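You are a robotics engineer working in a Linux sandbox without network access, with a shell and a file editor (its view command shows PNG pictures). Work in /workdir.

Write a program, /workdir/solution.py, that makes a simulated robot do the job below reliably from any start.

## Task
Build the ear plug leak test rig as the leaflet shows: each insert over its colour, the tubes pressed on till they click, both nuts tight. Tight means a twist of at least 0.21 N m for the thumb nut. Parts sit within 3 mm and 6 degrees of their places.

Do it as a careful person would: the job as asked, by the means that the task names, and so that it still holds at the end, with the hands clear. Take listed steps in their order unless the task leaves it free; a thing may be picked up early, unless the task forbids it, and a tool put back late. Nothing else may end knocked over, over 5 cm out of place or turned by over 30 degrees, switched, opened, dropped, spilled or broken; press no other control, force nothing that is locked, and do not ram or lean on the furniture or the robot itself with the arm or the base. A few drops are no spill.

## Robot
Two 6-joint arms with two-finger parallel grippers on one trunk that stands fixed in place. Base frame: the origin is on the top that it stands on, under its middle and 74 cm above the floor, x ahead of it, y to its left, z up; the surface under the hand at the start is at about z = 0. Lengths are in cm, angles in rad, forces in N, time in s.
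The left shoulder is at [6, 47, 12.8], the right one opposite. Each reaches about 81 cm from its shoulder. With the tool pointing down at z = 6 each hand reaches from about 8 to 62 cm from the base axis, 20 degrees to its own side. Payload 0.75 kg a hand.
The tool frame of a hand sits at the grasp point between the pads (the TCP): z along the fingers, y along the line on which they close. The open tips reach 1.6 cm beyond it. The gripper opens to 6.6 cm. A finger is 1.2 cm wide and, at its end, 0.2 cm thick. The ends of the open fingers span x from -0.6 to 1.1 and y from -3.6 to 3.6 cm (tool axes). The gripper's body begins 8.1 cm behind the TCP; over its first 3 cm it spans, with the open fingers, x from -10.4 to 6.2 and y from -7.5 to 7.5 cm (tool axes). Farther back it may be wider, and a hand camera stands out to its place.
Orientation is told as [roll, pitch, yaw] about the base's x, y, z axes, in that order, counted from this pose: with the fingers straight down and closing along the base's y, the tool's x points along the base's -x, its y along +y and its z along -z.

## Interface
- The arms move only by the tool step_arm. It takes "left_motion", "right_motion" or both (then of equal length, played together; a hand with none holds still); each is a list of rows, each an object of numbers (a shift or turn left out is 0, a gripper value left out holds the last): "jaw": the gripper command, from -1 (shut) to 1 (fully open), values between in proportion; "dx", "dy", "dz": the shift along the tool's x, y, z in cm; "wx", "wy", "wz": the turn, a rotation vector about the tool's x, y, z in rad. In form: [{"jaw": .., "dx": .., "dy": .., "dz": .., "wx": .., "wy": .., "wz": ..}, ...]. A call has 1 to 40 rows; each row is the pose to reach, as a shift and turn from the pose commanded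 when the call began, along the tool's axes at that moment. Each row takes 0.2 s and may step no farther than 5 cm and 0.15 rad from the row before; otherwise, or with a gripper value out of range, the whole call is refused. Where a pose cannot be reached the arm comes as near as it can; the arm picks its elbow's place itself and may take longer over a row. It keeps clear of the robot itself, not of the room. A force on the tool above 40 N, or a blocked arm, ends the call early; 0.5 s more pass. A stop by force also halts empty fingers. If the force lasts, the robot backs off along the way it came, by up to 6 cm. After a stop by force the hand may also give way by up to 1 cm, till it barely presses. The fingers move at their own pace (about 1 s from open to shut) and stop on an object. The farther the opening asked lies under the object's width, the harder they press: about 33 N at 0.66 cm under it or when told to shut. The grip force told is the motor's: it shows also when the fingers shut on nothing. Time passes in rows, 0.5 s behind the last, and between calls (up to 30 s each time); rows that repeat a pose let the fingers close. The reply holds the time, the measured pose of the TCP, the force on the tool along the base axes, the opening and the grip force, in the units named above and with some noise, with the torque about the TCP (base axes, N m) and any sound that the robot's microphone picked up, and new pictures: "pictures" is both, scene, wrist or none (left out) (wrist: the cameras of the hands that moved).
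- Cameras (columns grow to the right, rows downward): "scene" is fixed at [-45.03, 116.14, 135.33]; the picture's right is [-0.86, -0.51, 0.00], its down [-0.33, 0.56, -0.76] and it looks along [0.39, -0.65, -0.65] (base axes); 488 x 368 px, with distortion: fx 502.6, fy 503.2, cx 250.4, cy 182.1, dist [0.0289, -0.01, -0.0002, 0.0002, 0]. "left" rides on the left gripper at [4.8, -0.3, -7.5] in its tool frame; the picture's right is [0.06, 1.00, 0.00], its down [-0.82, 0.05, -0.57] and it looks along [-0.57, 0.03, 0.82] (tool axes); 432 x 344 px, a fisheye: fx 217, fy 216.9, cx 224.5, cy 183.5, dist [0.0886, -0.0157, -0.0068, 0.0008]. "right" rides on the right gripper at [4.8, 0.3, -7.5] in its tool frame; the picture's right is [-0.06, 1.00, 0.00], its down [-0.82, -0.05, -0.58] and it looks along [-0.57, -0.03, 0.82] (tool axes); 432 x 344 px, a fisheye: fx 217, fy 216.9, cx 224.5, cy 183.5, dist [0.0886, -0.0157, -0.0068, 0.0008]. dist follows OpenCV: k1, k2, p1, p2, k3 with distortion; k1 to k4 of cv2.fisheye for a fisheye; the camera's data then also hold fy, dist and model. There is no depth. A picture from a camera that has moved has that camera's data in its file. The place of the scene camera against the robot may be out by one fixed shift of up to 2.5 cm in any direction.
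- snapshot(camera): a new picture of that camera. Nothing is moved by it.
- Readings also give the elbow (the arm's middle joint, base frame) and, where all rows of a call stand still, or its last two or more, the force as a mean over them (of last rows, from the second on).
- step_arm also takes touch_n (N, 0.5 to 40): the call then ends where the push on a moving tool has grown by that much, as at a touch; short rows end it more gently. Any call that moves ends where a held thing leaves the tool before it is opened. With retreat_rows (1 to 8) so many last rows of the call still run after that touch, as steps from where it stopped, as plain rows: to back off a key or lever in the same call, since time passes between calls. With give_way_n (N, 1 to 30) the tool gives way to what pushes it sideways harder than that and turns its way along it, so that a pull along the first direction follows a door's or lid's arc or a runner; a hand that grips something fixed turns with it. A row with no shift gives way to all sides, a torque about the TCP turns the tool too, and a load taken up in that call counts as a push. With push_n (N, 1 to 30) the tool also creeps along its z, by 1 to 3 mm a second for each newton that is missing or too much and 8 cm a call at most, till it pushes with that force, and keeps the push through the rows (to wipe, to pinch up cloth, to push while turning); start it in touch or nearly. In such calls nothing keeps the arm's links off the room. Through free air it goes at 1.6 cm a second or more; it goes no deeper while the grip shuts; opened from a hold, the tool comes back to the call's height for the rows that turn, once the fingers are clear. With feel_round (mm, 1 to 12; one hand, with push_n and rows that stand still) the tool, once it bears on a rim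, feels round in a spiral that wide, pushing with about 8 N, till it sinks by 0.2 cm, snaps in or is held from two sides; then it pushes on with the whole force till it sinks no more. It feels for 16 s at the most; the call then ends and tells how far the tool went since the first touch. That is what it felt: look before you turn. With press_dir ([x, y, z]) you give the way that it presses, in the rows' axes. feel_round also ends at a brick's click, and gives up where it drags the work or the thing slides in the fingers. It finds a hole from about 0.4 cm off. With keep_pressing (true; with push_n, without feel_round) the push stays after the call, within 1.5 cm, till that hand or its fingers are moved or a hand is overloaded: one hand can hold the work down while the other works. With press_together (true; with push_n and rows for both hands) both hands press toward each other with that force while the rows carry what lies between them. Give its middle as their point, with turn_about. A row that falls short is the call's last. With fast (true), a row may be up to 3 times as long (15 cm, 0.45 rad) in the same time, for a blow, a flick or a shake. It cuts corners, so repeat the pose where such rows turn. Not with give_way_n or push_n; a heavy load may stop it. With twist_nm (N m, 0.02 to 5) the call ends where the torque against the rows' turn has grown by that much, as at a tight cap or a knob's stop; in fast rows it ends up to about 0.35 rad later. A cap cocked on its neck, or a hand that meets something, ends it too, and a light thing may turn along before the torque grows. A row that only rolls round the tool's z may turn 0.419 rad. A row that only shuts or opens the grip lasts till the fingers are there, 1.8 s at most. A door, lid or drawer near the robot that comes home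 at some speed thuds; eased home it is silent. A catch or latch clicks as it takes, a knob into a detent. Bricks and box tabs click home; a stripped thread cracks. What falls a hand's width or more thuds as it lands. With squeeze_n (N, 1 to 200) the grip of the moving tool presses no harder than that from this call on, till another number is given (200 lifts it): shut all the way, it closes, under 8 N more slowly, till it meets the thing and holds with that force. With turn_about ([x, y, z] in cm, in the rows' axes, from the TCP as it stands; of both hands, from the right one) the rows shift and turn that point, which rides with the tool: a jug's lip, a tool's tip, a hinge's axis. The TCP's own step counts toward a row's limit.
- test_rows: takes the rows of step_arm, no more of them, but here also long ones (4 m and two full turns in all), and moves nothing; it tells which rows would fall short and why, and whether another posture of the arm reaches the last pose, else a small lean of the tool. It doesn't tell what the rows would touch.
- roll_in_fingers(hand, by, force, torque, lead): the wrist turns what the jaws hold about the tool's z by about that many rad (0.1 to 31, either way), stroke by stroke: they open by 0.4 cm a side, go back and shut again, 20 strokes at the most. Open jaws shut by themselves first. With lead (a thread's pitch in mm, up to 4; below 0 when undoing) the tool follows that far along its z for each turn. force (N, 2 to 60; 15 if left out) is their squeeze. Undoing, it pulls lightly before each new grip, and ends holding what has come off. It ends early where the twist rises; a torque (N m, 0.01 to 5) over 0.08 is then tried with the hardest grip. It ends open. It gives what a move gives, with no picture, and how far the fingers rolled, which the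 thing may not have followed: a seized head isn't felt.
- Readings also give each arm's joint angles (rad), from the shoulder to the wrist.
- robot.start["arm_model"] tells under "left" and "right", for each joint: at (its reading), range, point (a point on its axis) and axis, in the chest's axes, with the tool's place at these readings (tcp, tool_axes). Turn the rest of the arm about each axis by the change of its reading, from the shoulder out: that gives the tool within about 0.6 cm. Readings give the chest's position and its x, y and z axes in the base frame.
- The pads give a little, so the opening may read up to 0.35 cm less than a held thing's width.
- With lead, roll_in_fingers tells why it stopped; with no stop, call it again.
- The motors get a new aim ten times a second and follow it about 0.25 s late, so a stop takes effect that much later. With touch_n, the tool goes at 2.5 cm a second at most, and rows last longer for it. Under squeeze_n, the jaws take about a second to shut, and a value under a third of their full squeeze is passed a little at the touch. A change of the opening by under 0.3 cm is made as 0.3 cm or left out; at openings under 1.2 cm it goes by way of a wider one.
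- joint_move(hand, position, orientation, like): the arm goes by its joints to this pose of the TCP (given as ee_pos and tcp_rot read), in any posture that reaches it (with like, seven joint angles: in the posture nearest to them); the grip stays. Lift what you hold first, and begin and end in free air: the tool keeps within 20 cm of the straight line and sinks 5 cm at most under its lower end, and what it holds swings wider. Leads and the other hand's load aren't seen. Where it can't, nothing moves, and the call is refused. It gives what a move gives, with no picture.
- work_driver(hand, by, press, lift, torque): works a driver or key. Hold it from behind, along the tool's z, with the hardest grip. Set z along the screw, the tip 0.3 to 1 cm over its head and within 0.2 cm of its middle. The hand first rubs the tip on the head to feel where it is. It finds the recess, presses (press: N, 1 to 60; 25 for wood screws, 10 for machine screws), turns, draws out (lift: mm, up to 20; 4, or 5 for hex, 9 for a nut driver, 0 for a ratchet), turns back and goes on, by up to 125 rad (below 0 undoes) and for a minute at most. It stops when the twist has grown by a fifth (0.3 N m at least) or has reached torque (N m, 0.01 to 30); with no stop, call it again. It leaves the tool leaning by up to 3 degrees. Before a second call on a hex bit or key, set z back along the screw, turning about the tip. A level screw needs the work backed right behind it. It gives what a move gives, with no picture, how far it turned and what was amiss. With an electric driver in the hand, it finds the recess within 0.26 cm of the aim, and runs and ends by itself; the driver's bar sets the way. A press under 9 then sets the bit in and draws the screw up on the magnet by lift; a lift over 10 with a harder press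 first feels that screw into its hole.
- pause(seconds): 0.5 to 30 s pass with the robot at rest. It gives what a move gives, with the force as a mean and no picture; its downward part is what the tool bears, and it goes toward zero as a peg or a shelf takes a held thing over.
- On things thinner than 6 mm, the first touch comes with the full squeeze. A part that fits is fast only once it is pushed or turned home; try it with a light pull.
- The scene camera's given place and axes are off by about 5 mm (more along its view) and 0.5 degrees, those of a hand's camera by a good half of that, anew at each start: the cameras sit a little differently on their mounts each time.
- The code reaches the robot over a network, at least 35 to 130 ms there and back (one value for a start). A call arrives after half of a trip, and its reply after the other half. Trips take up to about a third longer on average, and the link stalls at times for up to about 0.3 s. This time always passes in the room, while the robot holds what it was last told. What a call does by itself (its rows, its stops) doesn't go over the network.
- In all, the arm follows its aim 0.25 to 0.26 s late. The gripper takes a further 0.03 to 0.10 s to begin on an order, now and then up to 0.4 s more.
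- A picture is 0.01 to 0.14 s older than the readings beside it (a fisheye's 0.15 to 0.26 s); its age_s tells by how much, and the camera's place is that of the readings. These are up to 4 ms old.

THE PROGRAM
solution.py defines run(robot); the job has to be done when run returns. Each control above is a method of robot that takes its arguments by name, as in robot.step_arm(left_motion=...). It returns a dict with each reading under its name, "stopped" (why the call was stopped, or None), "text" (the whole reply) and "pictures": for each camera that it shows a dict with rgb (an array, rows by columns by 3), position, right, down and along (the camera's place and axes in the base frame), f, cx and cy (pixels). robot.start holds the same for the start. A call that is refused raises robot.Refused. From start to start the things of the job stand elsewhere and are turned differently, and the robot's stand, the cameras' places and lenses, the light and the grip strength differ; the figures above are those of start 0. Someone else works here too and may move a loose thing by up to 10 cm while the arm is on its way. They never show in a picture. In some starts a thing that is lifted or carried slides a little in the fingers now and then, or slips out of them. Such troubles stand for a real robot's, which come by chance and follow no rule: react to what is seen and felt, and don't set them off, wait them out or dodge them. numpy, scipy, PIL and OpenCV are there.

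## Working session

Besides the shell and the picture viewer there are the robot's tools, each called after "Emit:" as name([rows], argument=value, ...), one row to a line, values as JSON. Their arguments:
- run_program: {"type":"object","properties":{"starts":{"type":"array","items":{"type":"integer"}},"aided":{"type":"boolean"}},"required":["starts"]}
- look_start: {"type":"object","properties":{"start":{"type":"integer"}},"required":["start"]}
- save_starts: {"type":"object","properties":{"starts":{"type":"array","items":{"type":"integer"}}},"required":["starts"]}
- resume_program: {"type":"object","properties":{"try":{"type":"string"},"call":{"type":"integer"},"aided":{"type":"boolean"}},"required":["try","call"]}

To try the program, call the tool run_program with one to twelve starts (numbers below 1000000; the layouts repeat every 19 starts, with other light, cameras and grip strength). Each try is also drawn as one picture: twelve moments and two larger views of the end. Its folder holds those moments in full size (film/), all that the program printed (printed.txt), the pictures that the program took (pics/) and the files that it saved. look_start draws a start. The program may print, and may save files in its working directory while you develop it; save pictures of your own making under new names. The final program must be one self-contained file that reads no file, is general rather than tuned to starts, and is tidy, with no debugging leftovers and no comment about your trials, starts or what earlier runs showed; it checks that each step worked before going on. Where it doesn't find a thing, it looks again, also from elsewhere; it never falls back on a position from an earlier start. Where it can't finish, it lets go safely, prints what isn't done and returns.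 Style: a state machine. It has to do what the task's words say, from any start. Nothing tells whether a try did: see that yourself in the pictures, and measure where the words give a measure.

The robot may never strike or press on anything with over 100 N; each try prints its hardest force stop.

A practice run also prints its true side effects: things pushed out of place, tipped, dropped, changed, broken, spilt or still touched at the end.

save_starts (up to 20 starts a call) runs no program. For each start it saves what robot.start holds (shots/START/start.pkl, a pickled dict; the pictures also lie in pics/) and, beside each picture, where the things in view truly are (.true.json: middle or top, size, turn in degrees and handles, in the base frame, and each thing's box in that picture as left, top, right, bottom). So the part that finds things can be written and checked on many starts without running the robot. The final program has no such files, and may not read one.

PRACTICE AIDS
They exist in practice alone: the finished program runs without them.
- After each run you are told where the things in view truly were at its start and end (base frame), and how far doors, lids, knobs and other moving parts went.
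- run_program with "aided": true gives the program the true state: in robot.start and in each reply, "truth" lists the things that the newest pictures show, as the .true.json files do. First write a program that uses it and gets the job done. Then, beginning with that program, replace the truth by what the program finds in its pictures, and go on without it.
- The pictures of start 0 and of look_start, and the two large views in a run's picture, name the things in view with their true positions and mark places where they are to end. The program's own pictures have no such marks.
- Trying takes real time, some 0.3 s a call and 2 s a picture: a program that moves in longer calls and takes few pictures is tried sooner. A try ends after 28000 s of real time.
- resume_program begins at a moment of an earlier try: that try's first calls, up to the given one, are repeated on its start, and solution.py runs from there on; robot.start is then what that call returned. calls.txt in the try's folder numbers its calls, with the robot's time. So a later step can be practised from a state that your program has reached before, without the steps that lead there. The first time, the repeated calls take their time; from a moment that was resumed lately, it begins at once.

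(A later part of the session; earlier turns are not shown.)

View /workdir/dev/m.png

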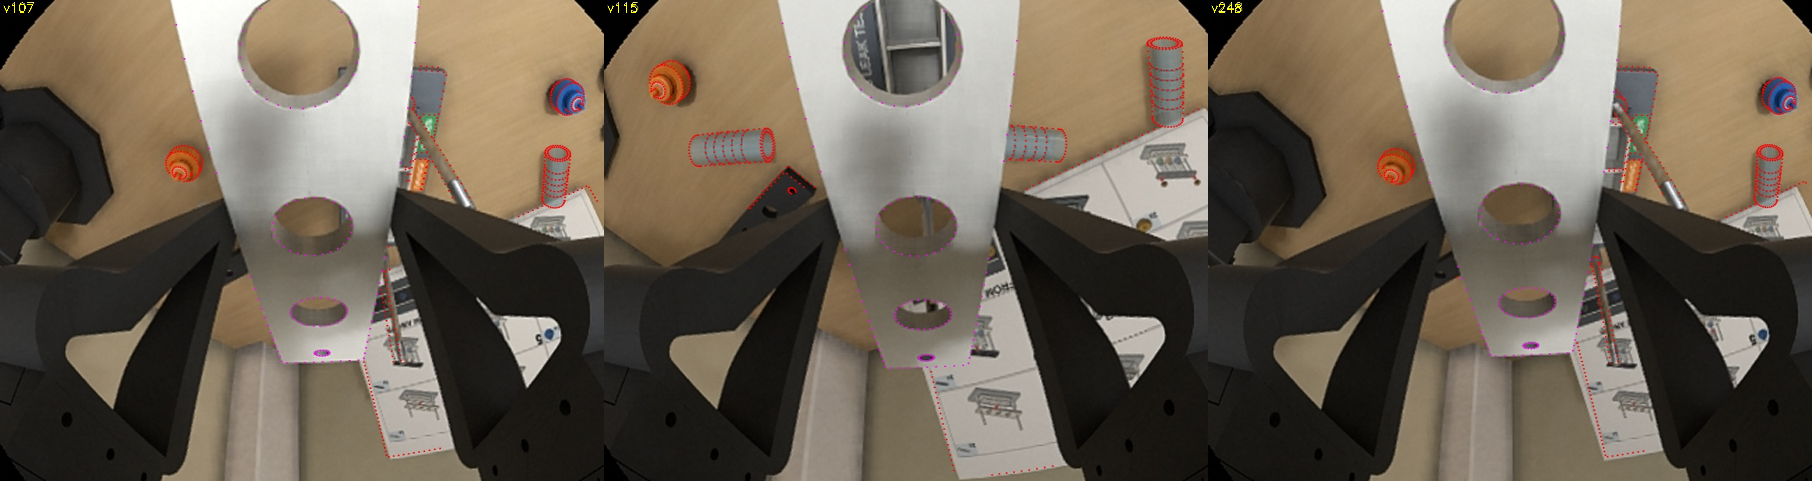

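```bash
cd /workdir && ls && wc -l src/*.py && df -h . | tail -1 && ls runs | tail -20
```

```text
__pycache__
dev
pics
runs
shots
solution.py
src
src_bak_ctx3
src_bak_ctx4
start0
   96 src/10_geometry.py
  171 src/20_shapes.py
   88 src/30_kinematics.py
  229 src/40_vision.py
  277 src/50_world.py
  205 src/60_motion.py
  262 src/70_planning.py
  641 src/80_builder.py
 1969 total
/dev/vda        252G  6.5G   75G   8% /
007_start28
007_start31
007_start33
007_start35
007_start37
008_start19
009_start19
044_start19
045_start20
045_start22
045_start23
045_start26
046_start38
046_start39
046_start40
046_start43
046_start44
046_start46
046_start47
046_start48
```

```bash
cd /workdir && cat src/80_builder.py
```

```text
# ------------------------------------------------------------------------------------ the job

@dataclass(eq=False)
class Step:
    """One part's way into the rig."""
    kind: str
    tone: str
    seat: np.ndarray  # its pose on the base
    ledges: tuple     # the heights above that at which it may catch on a rim
    torque: float = 0  # for a nut that is on its post already: how tight it is to be made, in N m

    def __str__(self):
        name = f"{self.tone} insert" if self.kind == "insert" else self.kind
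        return f"{'tighten' if self.torque else 'fit'} the {name} at x = {self.seat[0, 3]:.1f}"


# Torques as the wrist reads them, with 0.03 N m of its own friction: the aim for a nut, and the least that will do.
TIGHT, JUST_TIGHT = 0.31, 0.26
STEPS = [Step("tray", "grey", shift(z=BASE_TOP), (0.6,))]
STEPS += [Step("deck", "grey", shift(z=5.6), (POST_TOP - 5.6, THREAD_END - 5.6))]
STEPS += [Step("insert", colour, shift(x=x, z=5.6), (1.0,)) for colour, x in LABELS.items()]
STEPS += [Step("tube", "grey", shift(x=x, z=8.0), (0.9,)) for x in LABELS.values()]
STEPS += [Step("bar", "grey", shift(z=15.8), (POST_TOP - 15.8, THREAD_END - 15.8))]
STEPS += [Step("nut", "brass", shift(x=x, z=NUT_START), (POST_TOP - NUT_START,)) for x in POSTS]
STEPS += [Step("nut", "brass", shift(x=x, z=NUT_END), (), torque) for x, torque in zip(POSTS[::-1] * 2, (0.11, TIGHT, TIGHT))]
PLATES = ("deck", "bar")
FEET = {kind: np.array([[-x, 0, 0], [x, 0, 0]]) for kind, x in (("tray", 7.8), ("deck", POSTS[1]), ("bar", POSTS[1]))}
PECKS = np.vstack([np.zeros((2, 3)), ring(0.09, 5), np.zeros(3), ring(0.19, 8)])[:, :2]
# Tool poses of the left arm from which its camera sees the table: position, yaw, pitch.
SURVEY = [((36, 32, 27), 0.0, -0.15), ((18, 28, 27), -0.2, -0.3), ((17, 9, 27), -0.5, -0.15), ((22, 7, 27), 0.1, 0.35),
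          ((31, 9, 27), -0.3, 0.0), ((31, 13, 26), -1.5, 0.3), ((39, 17, 27), -2.2, 0.2), ((44, 20, 28), -0.7, 0.1)]
PARKING = ((30, 44, 28), 0.0, 0.0)
SEARCH_TARGETS = np.array([(x, y, 0) for x in (4, 22, 40) for y in (-36, -12, 12, 36)])
STROKE = 5.0       # of the wrist, on a nut
POST_REACH = 50.0  # from a shoulder: how far out an upright hand works on a nut with ease
TOWS = np.vstack([np.zeros(3)] + [ring(radius, 16) for radius in (1.2, 2.4, 3.6)])
MAX_SETBACKS = 10  # for one step


def mirrored(arm, position, yaw, pitch):
    return pointing_down(np.multiply(position, (1, arm.side, 1)), yaw * arm.side, pitch)


class Builder:
    """The state machine. Each state is a method that gives the next state."""

    def __init__(self, robot):
        self.link = Link(robot)
        self.arms = [Arm(name, self.link) for name in ("left", "right")]
        self.arm = self.arms[0]                   # the arm at work; the other one is parked
        self.world = World(self.arms)
        self.todo, self.setbacks = list(STEPS), 0
        self.chosen = []                          # the arms and grips that this step has tried
        self.space = Space([])
        self.table_colour = self.view = None
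        self.part = self.pick = self.drop = None  # the part at hand, and where it is taken and left
        self.spot = None                          # its place on the table, if it goes there first
        self.grip = self.pinch = None             # the tool in the held part's frame: last seen, and as taken
        self.grip_seen, self.grip_tries = False, 0
        self.aside = np.zeros(2)                  # from the seat as reckoned to the seat as last seen
        self.placed = False                       # the part is on the rig, but its step is not finished

    def run(self):
        state = self.survey
        while state:
            try:
                state = state()
            except Setback as setback:
                state = self.after(setback)
        print("Not done: " + "; ".join(map(str, self.todo)) if self.todo else "The rig is built.")

    def after(self, setback):
        print(f"Setback{f' ({self.step})' if self.todo else ''}: {setback}")
        self.setbacks += 1
        if self.setbacks <= MAX_SETBACKS:
            return self.recover
        return self.give_up if self.setbacks <= MAX_SETBACKS + 3 else None

    @property
    def step(self):
        return self.todo[0]

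    def load(self):
        return None if self.grip is None else apply(inv(self.grip), self.part.shape.skin)

    def holding(self):
        return abs(self.arm.opening - WIDTH[self.part.kind] + 0.15) < 0.45

    def place(self):
        return shift(*self.aside) @ self.world.base.pose @ self.step.seat if self.spot is None else self.spot

    def goal(self):
        """The tool's pose with the part in its next place."""
        return self.place() @ self.drop.symmetry @ self.grip

    # -- moving

    def travel(self, goal):
        self.arm.glide(self.space.route(self.arm, self.arm.joints, goal, self.arm.opening, self.load()))

    def park(self):
        goal = self.arm.joints_for(mirrored(self.arm, *PARKING))
        if abs(self.arm.joints - goal).max() > 0.15:
            self.travel(goal)

    def engage(self, arm):
        if arm is not self.arm:
            self.park()
            self.arm = arm

    def withdraw(self):
        """Straight up into free air."""
        arm = self.arm
        arm.anchor()
        height = self.space.headroom(arm, arm.opening, self.load())
        if height:
            arm.straight(shift(z=height) @ arm.tool(arm.joints), 0.4)

    # -- looking

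    def take_view(self):
        self.view = View(self.arm, self.arm.rest(5, picture=True))
        if self.table_colour is not None:
            self.view.classify(self.table_colour)
        return self.view

    def look(self):
        """Takes a picture, measures what the hand holds and checks the table. Gives the things it showed."""
        view, world = self.take_view(), self.world
        if self.grip is not None:
            self.measure_grip(view)
        shown = world.update(view)
        if world.base in shown:
            self.aside = ((world.base_as_seen(view) - world.base.pose) @ self.step.seat)[:2, 3]
        return shown

    def look_at(self, target, rank):
        """Looks at a point from the easiest side, or from another one for a higher rank."""
        arms = self.arms if self.grip is None else [self.arm]
        options = [(cost + (arm is not self.arm), arm, joints) for arm in arms
                   for cost, joints in self.space.lookouts(arm, target, FULL_OPENING, self.load())]
        if not options:
            return []
        _, arm, joints = sorted(options, key=lambda option: option[0])[2 * rank % len(options)]
        self.engage(arm)
        self.travel(joints)
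        if self.grip is None:
            arm.set_opening(FULL_OPENING, 4)
        return self.look()

    def measure_grip(self, view):
        """Fits the held part as it was pinched, or farther afield where that shows clearly better: it may slide."""
        to_camera, held = inv(view.arm.mount()), inv(self.pinch)
        centred = shift(held[0, 3], 0, held[2, 3]) @ turn(y=np.arctan2(held[0, 2], held[2, 2]))
        blockers = [(body.shape, inv(view.camera()) @ body.pose) for body in self.world.bodies]

        def fit_near(swing, slack, doubt):
            guess = shift(z=1.0) @ turn(y=swing) @ shift(z=-1.0) @ centred
            return Fitter(view.between_fingers(), self.part.shape, self.part.tone, to_camera @ guess,
                          to_camera @ shift(z=1.0), (0.01, slack, 0.01, doubt, 0.05, doubt), blockers).run()

        fit = fit_near(0, 0.01 if self.part.kind == "nut" else 0.02, 0.05)
        for enough, swings, doubt in ((0.85, [0], 0.3), (0.6, spread(-0.8, 0.8, 0.2), 0.7)):
            if fit.matched < enough or not fit.plausible():
                other = max((fit_near(swing, 0.1, doubt) for swing in swings), key=Fit.merit)
                if other.beats(fit):
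                    fit, self.pinch = other, inv(view.arm.mount() @ other.pose)
        self.grip_seen = fit.plausible()
        if self.grip_seen:
            self.grip = inv(view.arm.mount() @ fit.pose)
        view.loads = [(self.part.shape, to_camera @ inv(self.grip))]

    def insist_on_grip(self):
        if not (self.grip_seen and self.holding()):
            raise Setback("the part does not show in the hand")

    def vantage(self, near):
        """Joints close to the pose from which the camera sees much of the base past the load."""
        arm, options = self.arm, []
        for radius, lift in itertools.product((0, 5, 10, 15), (0, 4)):
            for offset in ring(radius, 8 if radius else 1):
                joints = arm.joints_for(shift(*offset + (0, 0, lift)) @ near)
                if joints is not None and self.space.clearance(arm, joints, arm.opening, self.load()) >= FREE_AIR:
                    fitter = self.world.fitter(self.view, self.world.base, camera=arm.tool(joints) @ arm.mount())
                    options.append((min(len(fitter.edges(fitter.guess).points), 220) - 4 * (radius + lift), joints))
        return max(options, key=lambda option: option[0], default=(0, self.drop.top))[1]

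    # -- states: finding things

    def survey(self):
        """Sweeps both cameras over the table; from other angles after a setback."""
        views, veer = [], 0.35 * np.sin(2 * self.setbacks)
        for arm in self.arms:
            x, y, _ = arm.tool(arm.joints)[:3, 3]
            if abs(y) < 20:
                arm.glide(arm.path([pointing_down((x - 2, y + 3 * arm.side, 26))]))
            arm.glide(arm.path([mirrored(arm, *PARKING)]), jaw=1)
        for self.arm in self.arms:
            for position, yaw, pitch in SURVEY:
                self.arm.glide(self.arm.path([mirrored(self.arm, position, yaw + veer, pitch)]))
                views.append(self.take_view())
            self.arm.glide(self.arm.path([mirrored(self.arm, *PARKING)]))
        self.table_colour = np.median(np.vstack([view.colour[:140][view.clear[:140]][::7] for view in views]), axis=0)
        for view in views:
            view.classify(self.table_colour)
        self.world.find_base(views)
        if self.world.base is None:
            raise Setback("the base is nowhere to be seen")
        self.world.resight(views)
        self.world.detect(views)
        for arm in self.arms:
            arm.mount_doubt = 8
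        for view in views:
            view.clear = view.clear_of_fingers()
        self.world.resight(views)
        return self.plan

    def missing(self):
        """The parts that are not found, the one that is needed now first."""
        parts = [item for item in self.world.unfound if item[0] in WIDTH]
        return sorted(parts, key=lambda item: item != (self.step.kind, self.step.tone))

    def search(self):
        """Looks for a missing part: where it was last, from several sides, and then all over the table."""
        world, wanted, views = self.world, self.missing()[0], [self.view]
        self.space, count = Space(world.bodies), world.unfound.count(wanted)
        last = world.last_seen.get(wanted, world.base.centre) * (1, 1, 0)
        targets = [(last, rank) for rank in range(3)]
        targets += [(target, 0) for target in sorted(SEARCH_TARGETS, key=lambda target: norm(target - last))]
        for target, rank in targets:
            world.detect(views[-3:])
            if world.unfound.count(wanted) < count:
                return self.plan
            self.look_at(target, rank)
            views.append(self.view)
        raise Setback(f"the {wanted[1]} {wanted[0]} is nowhere to be seen")

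    def find_rig(self):
        for rank in range(4):
            if self.world.refind_base(self.view):
                return self.plan
            self.look_at(self.world.base.centre, rank)
        raise Setback("the base is nowhere to be seen")

    # -- states: bringing a part to its place

    def step_for(self, part):
        return next(step for step in self.todo if (step.kind, step.tone) == (part.kind, part.tone))

    def space_without(self, part, steps=()):
        """The room round a part, once these steps are done."""
        to_come = [Body(step.kind, step.tone, self.world.base.pose @ step.seat) for step in steps]
        return Space([body for body in self.world.bodies if body is not part] + to_come)

    def picks(self, space, part):
        return space.stations(self.arms, part.kind, part.pose, LIFT, GRIPS[part.kind])

    def drops(self, space, step, grips=None):
        place = self.world.base.pose @ step.seat
        return space.stations(self.arms, step.kind, place, step.ledges[0] + 1.0, grips or GRIPS[step.kind])

    def plan(self):
        """Decides what is to be done next for the step at hand."""
        if not self.todo:
            return self.finish
        if self.step.torque:
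            return self.tighten
        if self.placed:
            return self.check
        if self.grip is not None:
            return self.reroute
        if self.missing() and (self.setbacks < 2 or not self.world.loose(self.step.kind, self.step.tone)):
            return self.search
        return self.look_ahead if self.step.kind in ("deck", "tube", "bar") and self.setbacks < 2 else self.choose

    def look_ahead(self):
        """Moves a part that is needed later to a free spot, if the growing rig would put it out of reach."""
        for part in self.world.bodies:
            if part.kind in WIDTH and part.seat is None and norm((part.centre - self.world.base.centre)[:2]) < 25:
                step = self.step_for(part)
                later = self.space_without(part, self.todo[:self.todo.index(step)])
                if step is not self.step and not later.reaches(self.arms, part):
                    self.part, self.space = part, self.space_without(part)
                    if picks := self.picks(self.space, part):
                        self.pick, self.drop, self.spot = later.relay(part.kind, picks, self.drops(later, step))
                        return self.approach
        return self.choose

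    def choose(self):
        """Chooses a part, an arm and a grip; and a spot on the way, if no one grip serves both ends."""
        plans = []
        for part in self.world.loose(self.step.kind, self.step.tone):
            space = self.space_without(part)
            picks, drops = self.picks(space, part), self.drops(space, self.step)
            for key in picks:
                picks[key].cost += 2 * self.chosen.count(key) * (self.setbacks > 1)
            plans.append((space.direct(picks, drops), part, space, picks, drops))
        (_, self.pick, self.drop), self.part, self.space, picks, drops = min(plans, key=lambda plan: (plan[0][0], not plan[3]))
        self.spot = None
        if self.pick is None:
            self.pick, self.drop, self.spot = self.space.relay(self.step.kind, picks, drops)
        self.chosen.append((self.pick.arm, id(self.pick.grip)))
        return self.approach

    def reroute(self):
        """Finds a way on for the part as it now sits in the hand: to the rig, or to the table for a fresh grip."""
< truncated lines 307-310 >
...grip)]).get(key)
        if self.drop is None or step is not self.step or not (self.grip_seen and self.holding()) or self.grip_tries > 3:
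            held = {key: Station(self.arm, self.grip, np.eye(4), 0, self.arm.joints, 0)}
            _, self.drop, self.spot = self.space.relay(step.kind, held, self.drops(self.space, step))
        return self.carry

    def approach(self):
        self.engage(self.pick.arm)
        before = self.part.pose
        self.travel(self.pick.top)
        self.arm.set_opening(FULL_OPENING, 3)
        shown = self.look()
        if self.part in self.world.bodies and self.part not in shown:
            self.world.lose(self.part)
        if self.part not in shown or norm(untwist(inv(before) @ self.part.pose)[3:]) > 0.6:
            raise Setback("the part is not where it was")
        return self.grasp

    def grasp(self):
        arm, tool, opening = self.arm, self.pick.tool(self.part.pose), open_for(self.part.kind)
        arm.straight(shift(z=self.pick.height) @ tool, 1.0, jaw=jaw_for(opening))
        for height in (3.0, 1.0, 0.35, 0.0):
            arm.straight(shift(z=height) @ tool, 0.5)
        arm.set_opening(0, 8)
        if not self.holding():
            arm.set_opening(opening)
            self.world.forget(self.part)
            raise Setback("the fingers did not close on the part")
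        self.world.remove(self.part)
        self.grip = self.pinch = inv(self.part.pose @ self.pick.symmetry) @ arm.tool(arm.joints)
        self.grip_tries, self.link.clicked = 0, False
        aside = self.space.way_out(apply(self.part.pose, self.part.shape.skin))
        if aside.any():
            arm.straight(shift(*aside[:2], 0.4) @ tool, 0.3)
        arm.straight(shift(*aside[:2], self.pick.height) @ tool, 1.0)
        self.look()
        self.insist_on_grip()
        return self.carry

    def carry(self):
        arm = self.arm
        if self.spot is None:
            self.travel(self.vantage(arm.tool(self.drop.top)))
            if self.world.base not in self.look() and not self.world.refind_base(self.view):
                return self.find_rig
        for arrived in (False, True):
            slid = untwist(inv(self.drop.grip) @ self.grip)
            if norm(slid[:3]) > 0.12 or norm(slid[3:]) > 0.8 or norm((arm.tool(self.drop.top) - self.goal())[:2, 3]) > 1.5:
                raise Setback("the part has slid in the fingers, or its place has moved")
            if not arrived:
                joints = arm.joints_for(shift(z=self.drop.height) @ self.goal(), margin=0)
                self.travel(self.drop.top if joints is None else joints)
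                self.look()
        return self.seat

    def misses(self, offset=(0, 0)):
        """From where each foot of the held part is to stand to where it is."""
        feet = apply(inv(self.grip), FEET.get(self.part.kind, np.zeros((1, 3))))
        return apply(self.arm.tool(self.arm.joints), feet) - apply(shift(*offset) @ self.goal(), feet)

    def height(self):
        return self.misses()[:, 2].mean()

    def move_to(self, height, step=0.2, **options):
        self.arm.straight(shift(z=height) @ self.goal(), step, **options)

    def hover(self, height, offset=(0, 0)):
        for _ in range(6):
            self.arm.nudge(shift(*offset, height) @ self.goal())
            if norm((self.misses(offset) - (0, 0, height)) * (1, 1, 0.4)).max() < 0.05:
                break

    def peck(self, ledge, attempt):
        """Comes straight down on a rim from just above it; a little to the side on later attempts."""
        offset = PECKS[attempt]
        self.hover(ledge + 0.2, offset)
        for depth in (-0.05, 0.1, 0.3, 0.45)[:3 if self.part.kind in PLATES else 4]:
            self.arm.nudge(shift(*offset, ledge - depth) @ self.goal(), learn=depth < 0.2)

    def tip_in(self, ledge, attempt):
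        """Dips one side of a plate's holes past the step on the posts, slides up to them and levels it."""
        side, along, place = (-1) ** attempt, (0, 0.06, -0.06)[attempt // 2 % 3], self.place()
        for roll, across, depth in ((0.035, -0.08, -0.2), (0.035, -0.08, 0.15), (0.03, 0.12, 0.25), (0, 0.05, 0.35)):
            pose = place @ shift(along, side * across, ledge - depth) @ turn(x=side * roll) @ inv(place) @ self.goal()
            self.arm.straight(pose, 0.1 if across < 0 else 0.03, learn=depth < 0)

    def feel_past(self, ledge, way):
        """Lowers the part past a rim that may catch it."""
        self.move_to(ledge + 0.6, 0.6)
        for attempt in range(len(PECKS)):
            way(ledge, attempt)
            self.look()
            self.insist_on_grip()
            if self.misses()[:, 2].max() < ledge - (0.11 if self.part.kind in PLATES else 0.22):
                return
        raise Setback("the part does not go in")

    def lower(self):
        """Takes the part down to its place or the table; a plate that tilts and jams is measured and levelled."""
        for _ in range(3):
            for height in spread(0, max(self.height(), 0.01), 1.0)[-2::-1]:
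                self.move_to(max(height, 0.05), learn=height > 0)
                if self.height() > height + 0.4:
                    break
            else:
                return
            if self.spot is not None:
                return
            self.look()
            self.move_to(self.height() + 0.3)
        raise Setback("the part is blocked")

    def seat(self):
        if self.spot is None:
            self.insist_on_grip()
            for ledge, way in zip(self.step.ledges, (self.peck, self.tip_in)):
                self.feel_past(ledge, way)
        self.lower()
        return self.tow if self.spot is None and self.step.kind == "deck" else self.release

    def overreach(self, base_pose):
        posts = apply(base_pose, FEET["deck"])[:, :2]
        return max(min(norm(arm.root()[:2, 3] - post) for arm in self.arms) - POST_REACH for post in posts)

    def tow(self):
        """Slides the rig a little by its deck, if an upright hand could not reach over both posts otherwise."""
        world, base = self.world, self.world.base
        others = Space([body for body in world.bodies if body is not base and body.seat is None])
        for way in sorted(TOWS, key=lambda way: 3 * max(self.overreach(shift(*way) @ base.pose), 0) + norm(way)):
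            if not way.any():
                break
            swept = apply(base.pose, base.shape.skin) + np.outer((0.3, 0.6, 1), way)[:, None]
            if others.gap(swept).min() > 0.5 and others.station(self.arm, "deck", shift(*way) @ self.place(), self.grip,
                                                                self.drop.symmetry, self.drop.height):
                world.forget(base)
                world.move_rig(shift(*way) @ base.pose)
                self.move_to(0.05, 0.15, learn=False)
                break
        return self.release

    def release(self):
        arm, goal = self.arm, self.goal()
        arm.aim = arm.joints
        arm.set_opening(open_for(self.part.kind))
        self.placed = self.spot is None
        self.part.pose, self.grip = goal @ inv(self.grip), None
        self.part.seat = self.step.seat @ self.drop.symmetry if self.placed else None
        self.world.bodies.append(self.part)
        arm.straight(shift(z=self.drop.height) @ goal, 0.8)
        self.look()
        return self.plan

    def fit_part(self):
        """The pose of the part on the rig in the newest picture, or None: as reckoned, unless another shows better."""
        fit = self.world.fitter(self.view, self.part, 0.1).run()
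        if fit.matched < 0.85:
            other = self.world.fitter(self.view, self.part, 0.7, 0.07).run()
            fit = other if other.beats(fit) else fit
        return self.view.camera() @ fit.pose if fit.plausible() else None

    def check(self):
        """Looks whether the part stands in its place; from other sides too before it is taken up again."""
        part, self.space, elsewhere = self.part, Space(self.world.bodies), None
        for rank in range(5):
            if rank:
                self.look_at(part.centre, rank - 1)
            pose = self.fit_part()
            if pose is not None and part.is_near(pose):
                return {"tube": self.press, "nut": self.run_down}.get(part.kind, self.advance)
            elsewhere = elsewhere if pose is None else pose
        part.seat, self.placed = None, False
        if elsewhere is None:
            self.world.lose(part)
        else:
            part.pose = elsewhere
        raise Setback("the part is not in its place")

    def advance(self):
        if self.todo.pop(0).kind in PLATES:
            self.world.join(self.part)
        self.placed, self.setbacks, self.chosen = False, 0, []
        return self.plan

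    # -- states: making parts fast

    def take_station(self, grips, rise):
        """Brings the better arm over the part that stands on the rig."""
        stations = self.space_without(self.part).stations(self.arms, self.part.kind, self.part.pose, rise, grips).values()
        if not stations:
            raise Setback("no arm reaches the part on the rig")
        self.pick = min(stations, key=lambda station: station.cost + 0.3 * (station.arm is not self.arm))
        self.engage(self.pick.arm)
        self.travel(self.pick.top)

    def sight_part(self):
        """Looks at the part on the rig; gives the way from its middle as reckoned to its middle as seen."""
        self.look()
        pose = self.fit_part()
        return np.zeros(3) if pose is None else apply(pose, self.part.shape.skin.mean(0)) - self.part.centre

    def press(self):
        """Sets both fingertips on the tube's rim and pushes, harder and harder, till it clicks."""
        if self.link.clicked:
            return self.advance
        self.take_station(ON_RIM, 3.0)
        arm, tool = self.arm, shift(*self.sight_part()[:2]) @ self.pick.tool(self.part.pose)
        arm.set_opening(2.55)
        arm.straight(shift(z=1.0) @ tool, 0.5)
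        for height in (0.5, 0.3, 0.3):
            arm.nudge(shift(z=height) @ tool)
        force = 0
        while force < 60 and not self.link.clicked and arm.tool(arm.joints)[2, 3] > tool[2, 3] - 0.8:
            arm.push(tool, force, force := force + 3)
        while force > 0:
            arm.push(tool, force, force := max(force - 6, 0))
        arm.nudge(shift(z=0.3) @ arm.tool(arm.joints))
        arm.straight(shift(z=self.pick.height) @ tool, 0.8)
        if not self.link.clicked:
            raise Setback("the tube does not click")
        self.part.seat = shift(z=-0.2) @ self.part.seat
        return self.advance

    def sink_nut(self, way):
        self.part.seat = shift(z=-way) @ self.part.seat
        self.world.move_rig(self.world.base.pose)

    def regrip_nut(self, squeeze):
        """Opens, winds the wrist back, centres and shuts on the nut; tells how much higher than reckoned it shows."""
        arm = self.arm
        arm.set_opening(open_for("nut"), 3)
        arm.spin(-arm.spun - STROKE / 2, 0.4)
        aside = self.sight_part()
        middle, tool = self.part.pose[:3, 3] + (*aside[:2], self.pick.grip[2, 3]), arm.tool(arm.joints)
        tool = pointing_down(middle, np.arctan2(-tool[1, 0], -tool[0, 0]))
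        if norm(middle - arm.tool(arm.joints)[:3, 3]) > 0.5:
            arm.straight(tool, 0.3)
        for _ in range(5):
            if norm((middle - arm.tool(arm.joints)[:3, 3]) * (1, 1, 0.5)) > 0.05:
                arm.nudge(tool)
        arm.aim = arm.joints
        arm.set_opening(0, 6, squeeze)
        if not self.holding():
            self.leave_nut()
            raise Setback("the fingers did not close on the nut")
        return aside[2]

    def turn_nut(self, angle, speed):
        self.sink_nut(LEAD * angle)
        self.arm.spin(angle, speed)

    def leave_nut(self):
        self.arm.set_opening(open_for("nut"))
        self.withdraw()

    def run_down(self):
        """Spins the nut down to just above the bar: one nut that pressed on it alone would tip it."""
        self.take_station(ON_NUT, 1.5)
        lags = [0, 0]
        for _ in range(16):
            left = (self.part.seat[2, 3] - NUT_END - 0.04) / LEAD
            if left < 1:
                self.leave_nut()
                return self.advance
            lags.append(self.regrip_nut(12))
            if min(lags[-3:]) > 0.25:
                self.sink_nut(-0.2)
                lags.append(0)
            self.turn_nut(min(left, STROKE), 0.3)
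        self.leave_nut()
        raise Setback("the nut does not go down its thread")

    def tighten(self):
        """Turns the nut on in small steps till two readings in a row show the torque; regrips where the pads slip."""
        seated = [body for body in self.world.bodies if body.kind == "nut" and body.seat is not None]
        self.part = min(seated, key=lambda body: norm((body.seat - self.step.seat)[:3, 3]))
        self.take_station(ON_NUT, 1.5)
        arm, wanted = self.arm, self.step.torque
        for _ in range(4):
            self.regrip_nut(200)
            torques, start = [0, 0], arm.tool(arm.joints)[:3, 3]
            while arm.spun < STROKE / 2:
                self.turn_nut(0.07 if torques[-1] < 0.2 else 0.04, 0.04)
                torques.append(arm.torque)
                if min(torques[-2:]) > wanted:
                    self.leave_nut()
                    return self.advance
                if arm.opening < 2.68 or norm(arm.tool(arm.joints)[:3, 3] - start) > 0.35:
                    wanted = min(wanted, max(wanted - 0.025, JUST_TIGHT))
                    break
        self.leave_nut()
        raise Setback("the nut does not get tight")

    # -- states: trouble and the end

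    def get_clear(self):
        """Notes it if the hand has lost its part, and takes the hand into free air."""
        arm = self.arm
        arm.anchor()
        if self.grip is not None and arm.opening < 0.5:
            self.part.pose, self.grip = arm.tool(arm.joints) @ inv(self.grip), None
            self.world.lose(self.part)
        if self.grip is None and arm.squeezing:
            arm.set_opening(open_for(self.part.kind))
        self.withdraw()

    def recover(self):
        """Gets the hand clear and takes stock."""
        if self.world.base is None:
            return self.survey
        self.get_clear()
        if self.grip is None:
            self.arm.set_opening(FULL_OPENING)
        self.look()
        return self.plan

    def give_up(self):
        """Sets down on the table what the hand still holds."""
        self.get_clear()
        if self.grip is not None:
            self.space = Space(self.world.bodies)
            self.spot, self.drop = self.space.put_aside(self.arm, self.part.kind, self.grip)
            self.travel(self.drop.top)
            self.lower()
            self.release()
        return self.finish

    def finish(self):
        self.park()


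def run(robot):
    Builder(robot).run()
```

```bash
cd /workdir && cat src/40_vision.py
```

```text
# ------------------------------------------------------------------------------------ vision

# Chroma (log red/green, log blue/green) of each material, counted from the table's.
TONES = {"table": (0.0, 0.0), "grey": (-0.18, 0.27), "blue": (-0.65, 0.72), "green": (-0.72, -0.13),
         "orange": (0.38, -0.42), "brass": (0.08, -0.68), "teal": (-0.84, 0.35)}
TONE_INDEX = {name: index for index, name in enumerate(TONES)}


class View:
    """One picture of a hand camera, with the readings that go with it."""

    def __init__(self, arm, reply):
        self.arm, self.lens = arm, reply["pictures"][arm.name]
        self.joints = arm.read_joints(reply)
        self.opening = reply[arm.name + "_gripper_width"]
        axes = Rotation.from_matrix(np.array([self.lens[k] for k in ("right", "down", "along")]).T)
        self.mount = inv(arm.nominal_tool(self.joints)) @ frame(axes.as_matrix(), self.lens["position"])
        arm.mounts.append(untwist(self.mount))
        image = cv2.GaussianBlur(self.lens["rgb"].astype(np.float32), (0, 0), 0.7)
        self.size = np.array(image.shape[1::-1])
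        self.slopes = cv2.Sobel(image, -1, 1, 0) / 8, cv2.Sobel(image, -1, 0, 1) / 8
        log = np.log(cv2.GaussianBlur(image, (0, 0), 0.7) + 6)
        self.colour = np.dstack([log[..., 0] - log[..., 1], log[..., 2] - log[..., 1], log.mean(2)])
        rows, columns = np.indices(image.shape[:2])
        self.field = np.pad(np.hypot(columns - self.lens["cx"], rows - self.lens["cy"])[4:-4, 4:-4] < 250, 4)
        self.clear = self.clear_of_fingers()
        self.tones = self.ridges = None
        self.loads = []  # the shape of what the hand holds, with its pose in the camera's frame

    def camera(self):
        return self.arm.camera(self.joints, self.mount)[0]

    def project(self, points):
        """Pixels of points that are given in the camera's frame."""
        radius = np.hypot(points[..., 0], points[..., 1]) + 1e-9
        angle = np.minimum(np.arctan2(radius, points[..., 2]), 1.35)
        scale = angle * np.polyval(np.r_[self.lens["dist"][3::-1], 1], angle ** 2) / radius
        return points[..., :2] * scale[..., None] * (self.lens["f"], self.lens["fy"]) + (self.lens["cx"], self.lens["cy"])

    def pick(self, layer, pixels):
        index = np.clip(np.rint(pixels), 0, self.size - 1).astype(int)
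        return layer[index[..., 1], index[..., 0]]

    def clear_of_fingers(self):
        """The pixels that show neither the fingers nor the rim of the lens."""
        covered = np.zeros(self.size[::-1], np.uint8)
        for finger in self.project(apply(inv(self.arm.mount()), fingers(self.opening))):
            for near, far in zip(finger, finger[1:]):
                cv2.fillConvexPoly(covered, cv2.convexHull(np.vstack([near, far]).astype(np.int32)), 1)
        gap = cv2.distanceTransform(1 - covered, cv2.DIST_L2, 3)
        dark = ((self.lens["rgb"].max(2) < 62) & (gap < self.arm.mount_doubt)).astype(np.uint8)
        dark = cv2.dilate(cv2.morphologyEx(dark, cv2.MORPH_OPEN, np.ones((3, 3))), np.ones((7, 7)))
        return self.field & (gap > 3) & (dark == 0)

    def between_fingers(self):
        """The view of a held part, which the fingers never cover."""
        view = copy.copy(self)
        view.clear, view.ridges = self.field, None
        return view

    def classify(self, table_colour):
        """Names each pixel's material, after following the picture's white balance."""
        pixels = self.colour[self.clear][::5]
        for _ in range(2):
            alike = pixels[norm(pixels[:, :2] - table_colour[:2]) < 0.15]
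            if len(alike) > 1000:
                table_colour = np.median(alike, axis=0)
        self.colour = self.colour - table_colour
        self.tones = np.argmin([norm(self.colour[..., :2] - tone) for tone in TONES.values()], axis=0)

    def find_edges(self, pixels, normals, printed, reach):
        """The offset along each normal to the likeliest edge, and whether there is one."""
        steps = np.arange(-reach - 1, reach + 1.01, 0.5)
        across = pixels[:, None] + steps[:, None] * normals[:, None]
        rise = 0
        for side in (-1.2, 0, 1.2):
            at = (across + side * (normals[:, None, ::-1] * (1, -1))).astype(np.float32)
            for axis in (0, 1):
                rise = rise + cv2.remap(self.slopes[axis], at, None, cv2.INTER_LINEAR) * normals[:, None, None, axis] / 3
        rise = np.where(printed[:, None], 3 * np.gradient(rise.mean(2), axis=1), norm(rise))
        peak = (rise[:, 1:-1] > rise[:, :-2]) & (rise[:, 1:-1] >= rise[:, 2:])
        merit = peak * np.minimum(rise[:, 1:-1], 14) * np.exp(-0.5 * (steps[1:-1] / (0.6 * reach)) ** 2)
        best = merit.argmax(1) + 1
        before, top, after = (rise[np.arange(len(pixels)), best + k] for k in (-1, 0, 1))
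        offset = steps[best] + np.clip(0.25 * (before - after) / np.minimum(before - 2 * top + after, -1e-6), -0.5, 0.5)
        return offset, peak.any(1) & (top > 3.0)

    def ridge_maps(self):
        """Blurred edge strength for eight directions of the normal."""
        if self.ridges is None:
            strength = [np.minimum(norm(self.slopes[0] * np.float32(np.cos(a)) + self.slopes[1] * np.float32(np.sin(a))), 12)
                        for a in np.arange(8) * np.pi / 8]
            pure = [np.where(self.clear, np.maximum(strength[k] - 0.7 * strength[k - 4], 0), np.float32(1)) for k in range(8)]
            self.ridges = np.array([cv2.GaussianBlur(layer, (0, 0), 1.5) for layer in pure])
        return self.ridges


class Edges(NamedTuple):
    """The edge points of a thing that are in sight."""
    points: np.ndarray
    runs: np.ndarray      # the thing's axis along which each edge runs
    printed: np.ndarray
    pixels: np.ndarray
    normals: np.ndarray
    jacobian: np.ndarray  # how far each pixel moves along its normal with the thing's pose


@dataclass
class Fit:
    """A thing's pose in a camera's frame, with what the edges say about it (twists in the thing's frame)."""
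    pose: np.ndarray
    information: np.ndarray = None
    target: np.ndarray = None
    count: int = 0       # edge points in sight
    matched: float = 0   # the share of them that lies on an edge
    weakest: float = 0   # that share for the edges of the worst direction or end
    coloured: float = 0  # the share of the surface in sight that has the thing's colour
    whole: bool = False  # both ends are in sight

    def plausible(self):
        """Enough for a thing that is expected just there."""
        return self.count >= 20 and self.matched > 0.45 and self.weakest > 0.33

    def good(self):
        crisp = self.count >= 45 and self.matched > 0.72 and self.weakest > 0.5
        return self.plausible() and self.matched > 0.55 and (self.coloured > 0.5 or crisp)

    def beats(self, other):
        return self.good() and (self.matched > other.matched + 0.1 or not other.plausible())

    def merit(self):
        return self.count * self.matched * self.good()


class Fitter:
    """Fits one shape to one view, near a guess. All poses are in the camera's frame."""

    EDGE_SIGMA = 0.7

    def __init__(self, view, shape, tone, guess, axes, sigma, blockers=()):
        self.view, self.shape, self.tone, self.guess, self.blockers = view, shape, tone, guess, blockers
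        self.stiffness = adjoint(inv(axes) @ guess) / np.asarray(sigma)[:, None]

    def in_sight(self, points):
        seen = (points[:, 2] > 0.5) & self.view.pick(self.view.clear, self.view.project(points))
        for shape, pose in self.blockers:
            if seen.any():
                seen[seen] = ~shape.hides(inv(pose)[:3, 3], apply(inv(pose), points[seen]), grow=0.05)
        return seen

    def edges(self, pose):
        eye = inv(pose)[:3, 3]
        points, tangents, printed = self.shape.outline(eye)
        seen = ~self.shape.hides(eye, points) & self.in_sight(apply(pose, points))
        points, tangents = points[seen], tangents[seen]
        pixels = self.view.project(apply(pose, points))
        slopes = np.stack([self.view.project(apply(pose, points + 0.01 * axis)) - pixels for axis in np.eye(3)], 1) / 0.01
        along = np.einsum("nk,nkd->nd", tangents, slopes)
        normals = unit(along)[:, ::-1] * (-1, 1)
        pull = np.einsum("nkd,nd->nk", slopes, normals)
        edges = Edges(points, abs(tangents).argmax(1), printed[seen], pixels, normals, np.c_[np.cross(points, pull), pull])
        return Edges(*(column[norm(along) > 0.22 * norm(pull)] for column in edges))  # none that is seen end on

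    def surface(self, pose):
        """Points a little inside the thing that nothing else covers."""
        middle = self.shape.skin.mean(0)
        points = middle + 0.75 * (self.shape.skin[self.shape.skin[:, 2] < 9] - middle)
        return points[self.in_sight(apply(pose, points))]

    def refine(self, pose, reaches=(4, 3, 2, 2)):
        prior = self.stiffness.T @ self.stiffness
        for reach in reaches:
            points, runs, printed, pixels, normals, jacobian = self.edges(pose)
            if len(pixels) < 12:
                return Fit(pose)
            offsets, found = self.view.find_edges(pixels, normals, printed, reach)
            step = np.zeros(6)
            for _ in range(4):
                weights = found / (1 + (4 * (offsets - jacobian @ step) / reach) ** 2) / self.EDGE_SIGMA ** 2
                information = jacobian.T @ (weights[:, None] * jacobian)
                pull = jacobian.T @ (weights * offsets)
                step = np.linalg.solve(information + prior, pull - prior @ untwist(inv(self.guess) @ pose))
            pose = pose @ twist(step)
        target = np.linalg.solve(information + 0.05 * prior, pull - information @ step)
        range_sigma = norm(pose[:3, 3]) * 0.3 / (np.ptp(pixels, axis=0).max() + 1)
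        noise = np.diag([0.002] * 3 + [0.04] * 3) ** 2
        noise[3:, 3:] += range_sigma ** 2 * np.outer(unit(pose[:3, 3]), unit(pose[:3, 3]))
        noise = adjoint(inv(pose)) @ noise @ adjoint(inv(pose)).T
        hits = found & (abs(offsets - jacobian @ step) < 1.0)
        ends = self.shape.ends(points)
        weakest = min((hits[group].sum() + 3) / (group.sum() + 4) for group in ends + [runs == axis for axis in range(3)])
        return Fit(pose, np.linalg.solve(np.eye(6) + information @ noise, information), target, len(pixels),
                   hits.mean(), weakest, self.share(pose, self.tone), min(map(sum, ends)) >= 8)

    def share(self, pose, tone):
        """How much of the thing's place shows this material; low where little of it is in sight."""
        tones = self.view.pick(self.view.tones, self.view.project(apply(pose, self.surface(pose))))
        return np.sum(tones == TONE_INDEX[tone]) / (len(tones) + 3)

    def search(self):
        """The pose within the guess's doubt that best lies on edges and on the thing's colour."""
        points, _, _, _, normals, _ = self.edges(self.guess)
        if len(points) < 12:
            return self.guess
        rng = np.random.default_rng(0)
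        keep = rng.permutation(len(points))[:120]
        direction = np.rint(np.arctan2(normals[keep, 1], normals[keep, 0]) * 8 / np.pi).astype(int) % 8
        probes = np.vstack([points[keep], rng.permutation(self.surface(self.guess))[:30]])
        ridges, toned = self.view.ridge_maps(), self.view.tones == TONE_INDEX[self.tone]
        mean, scatter, scale = np.zeros(6), np.eye(6), np.linalg.inv(self.stiffness)
        for count in (1500, 1000, 500, 400, 400, 300, 300):
            trials = rng.multivariate_normal(mean, scatter, count)
            twists = trials @ scale.T
            moved = probes @ Rotation.from_rotvec(twists[:, :3]).as_matrix().transpose(0, 2, 1) + twists[:, None, 3:]
            index = np.clip(np.rint(self.view.project(apply(self.guess, moved))), 0, self.view.size - 1).astype(int)
            on_edge, inside = index[:, :len(keep)], index[:, len(keep):]
            score = ridges[direction, on_edge[..., 1], on_edge[..., 0]].mean(1) - 0.03 * (trials ** 2).sum(1)
            score += 3 * toned[inside[..., 1], inside[..., 0]].sum(1) / max(inside.shape[1], 1)
            best = trials[np.argsort(-score)[:30]]
            mean, scatter = best.mean(0), 1.5 * np.cov(best.T) + 0.001 * np.eye(6)
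        return self.guess @ twist(scale @ mean)

    def run(self, thorough=False):
        fit = self.refine(self.guess)
        if thorough or fit.matched < 0.75 or not fit.good():
            fit = max(fit, self.refine(self.search(), (3, 2, 2)), key=Fit.merit)
        return fit
```

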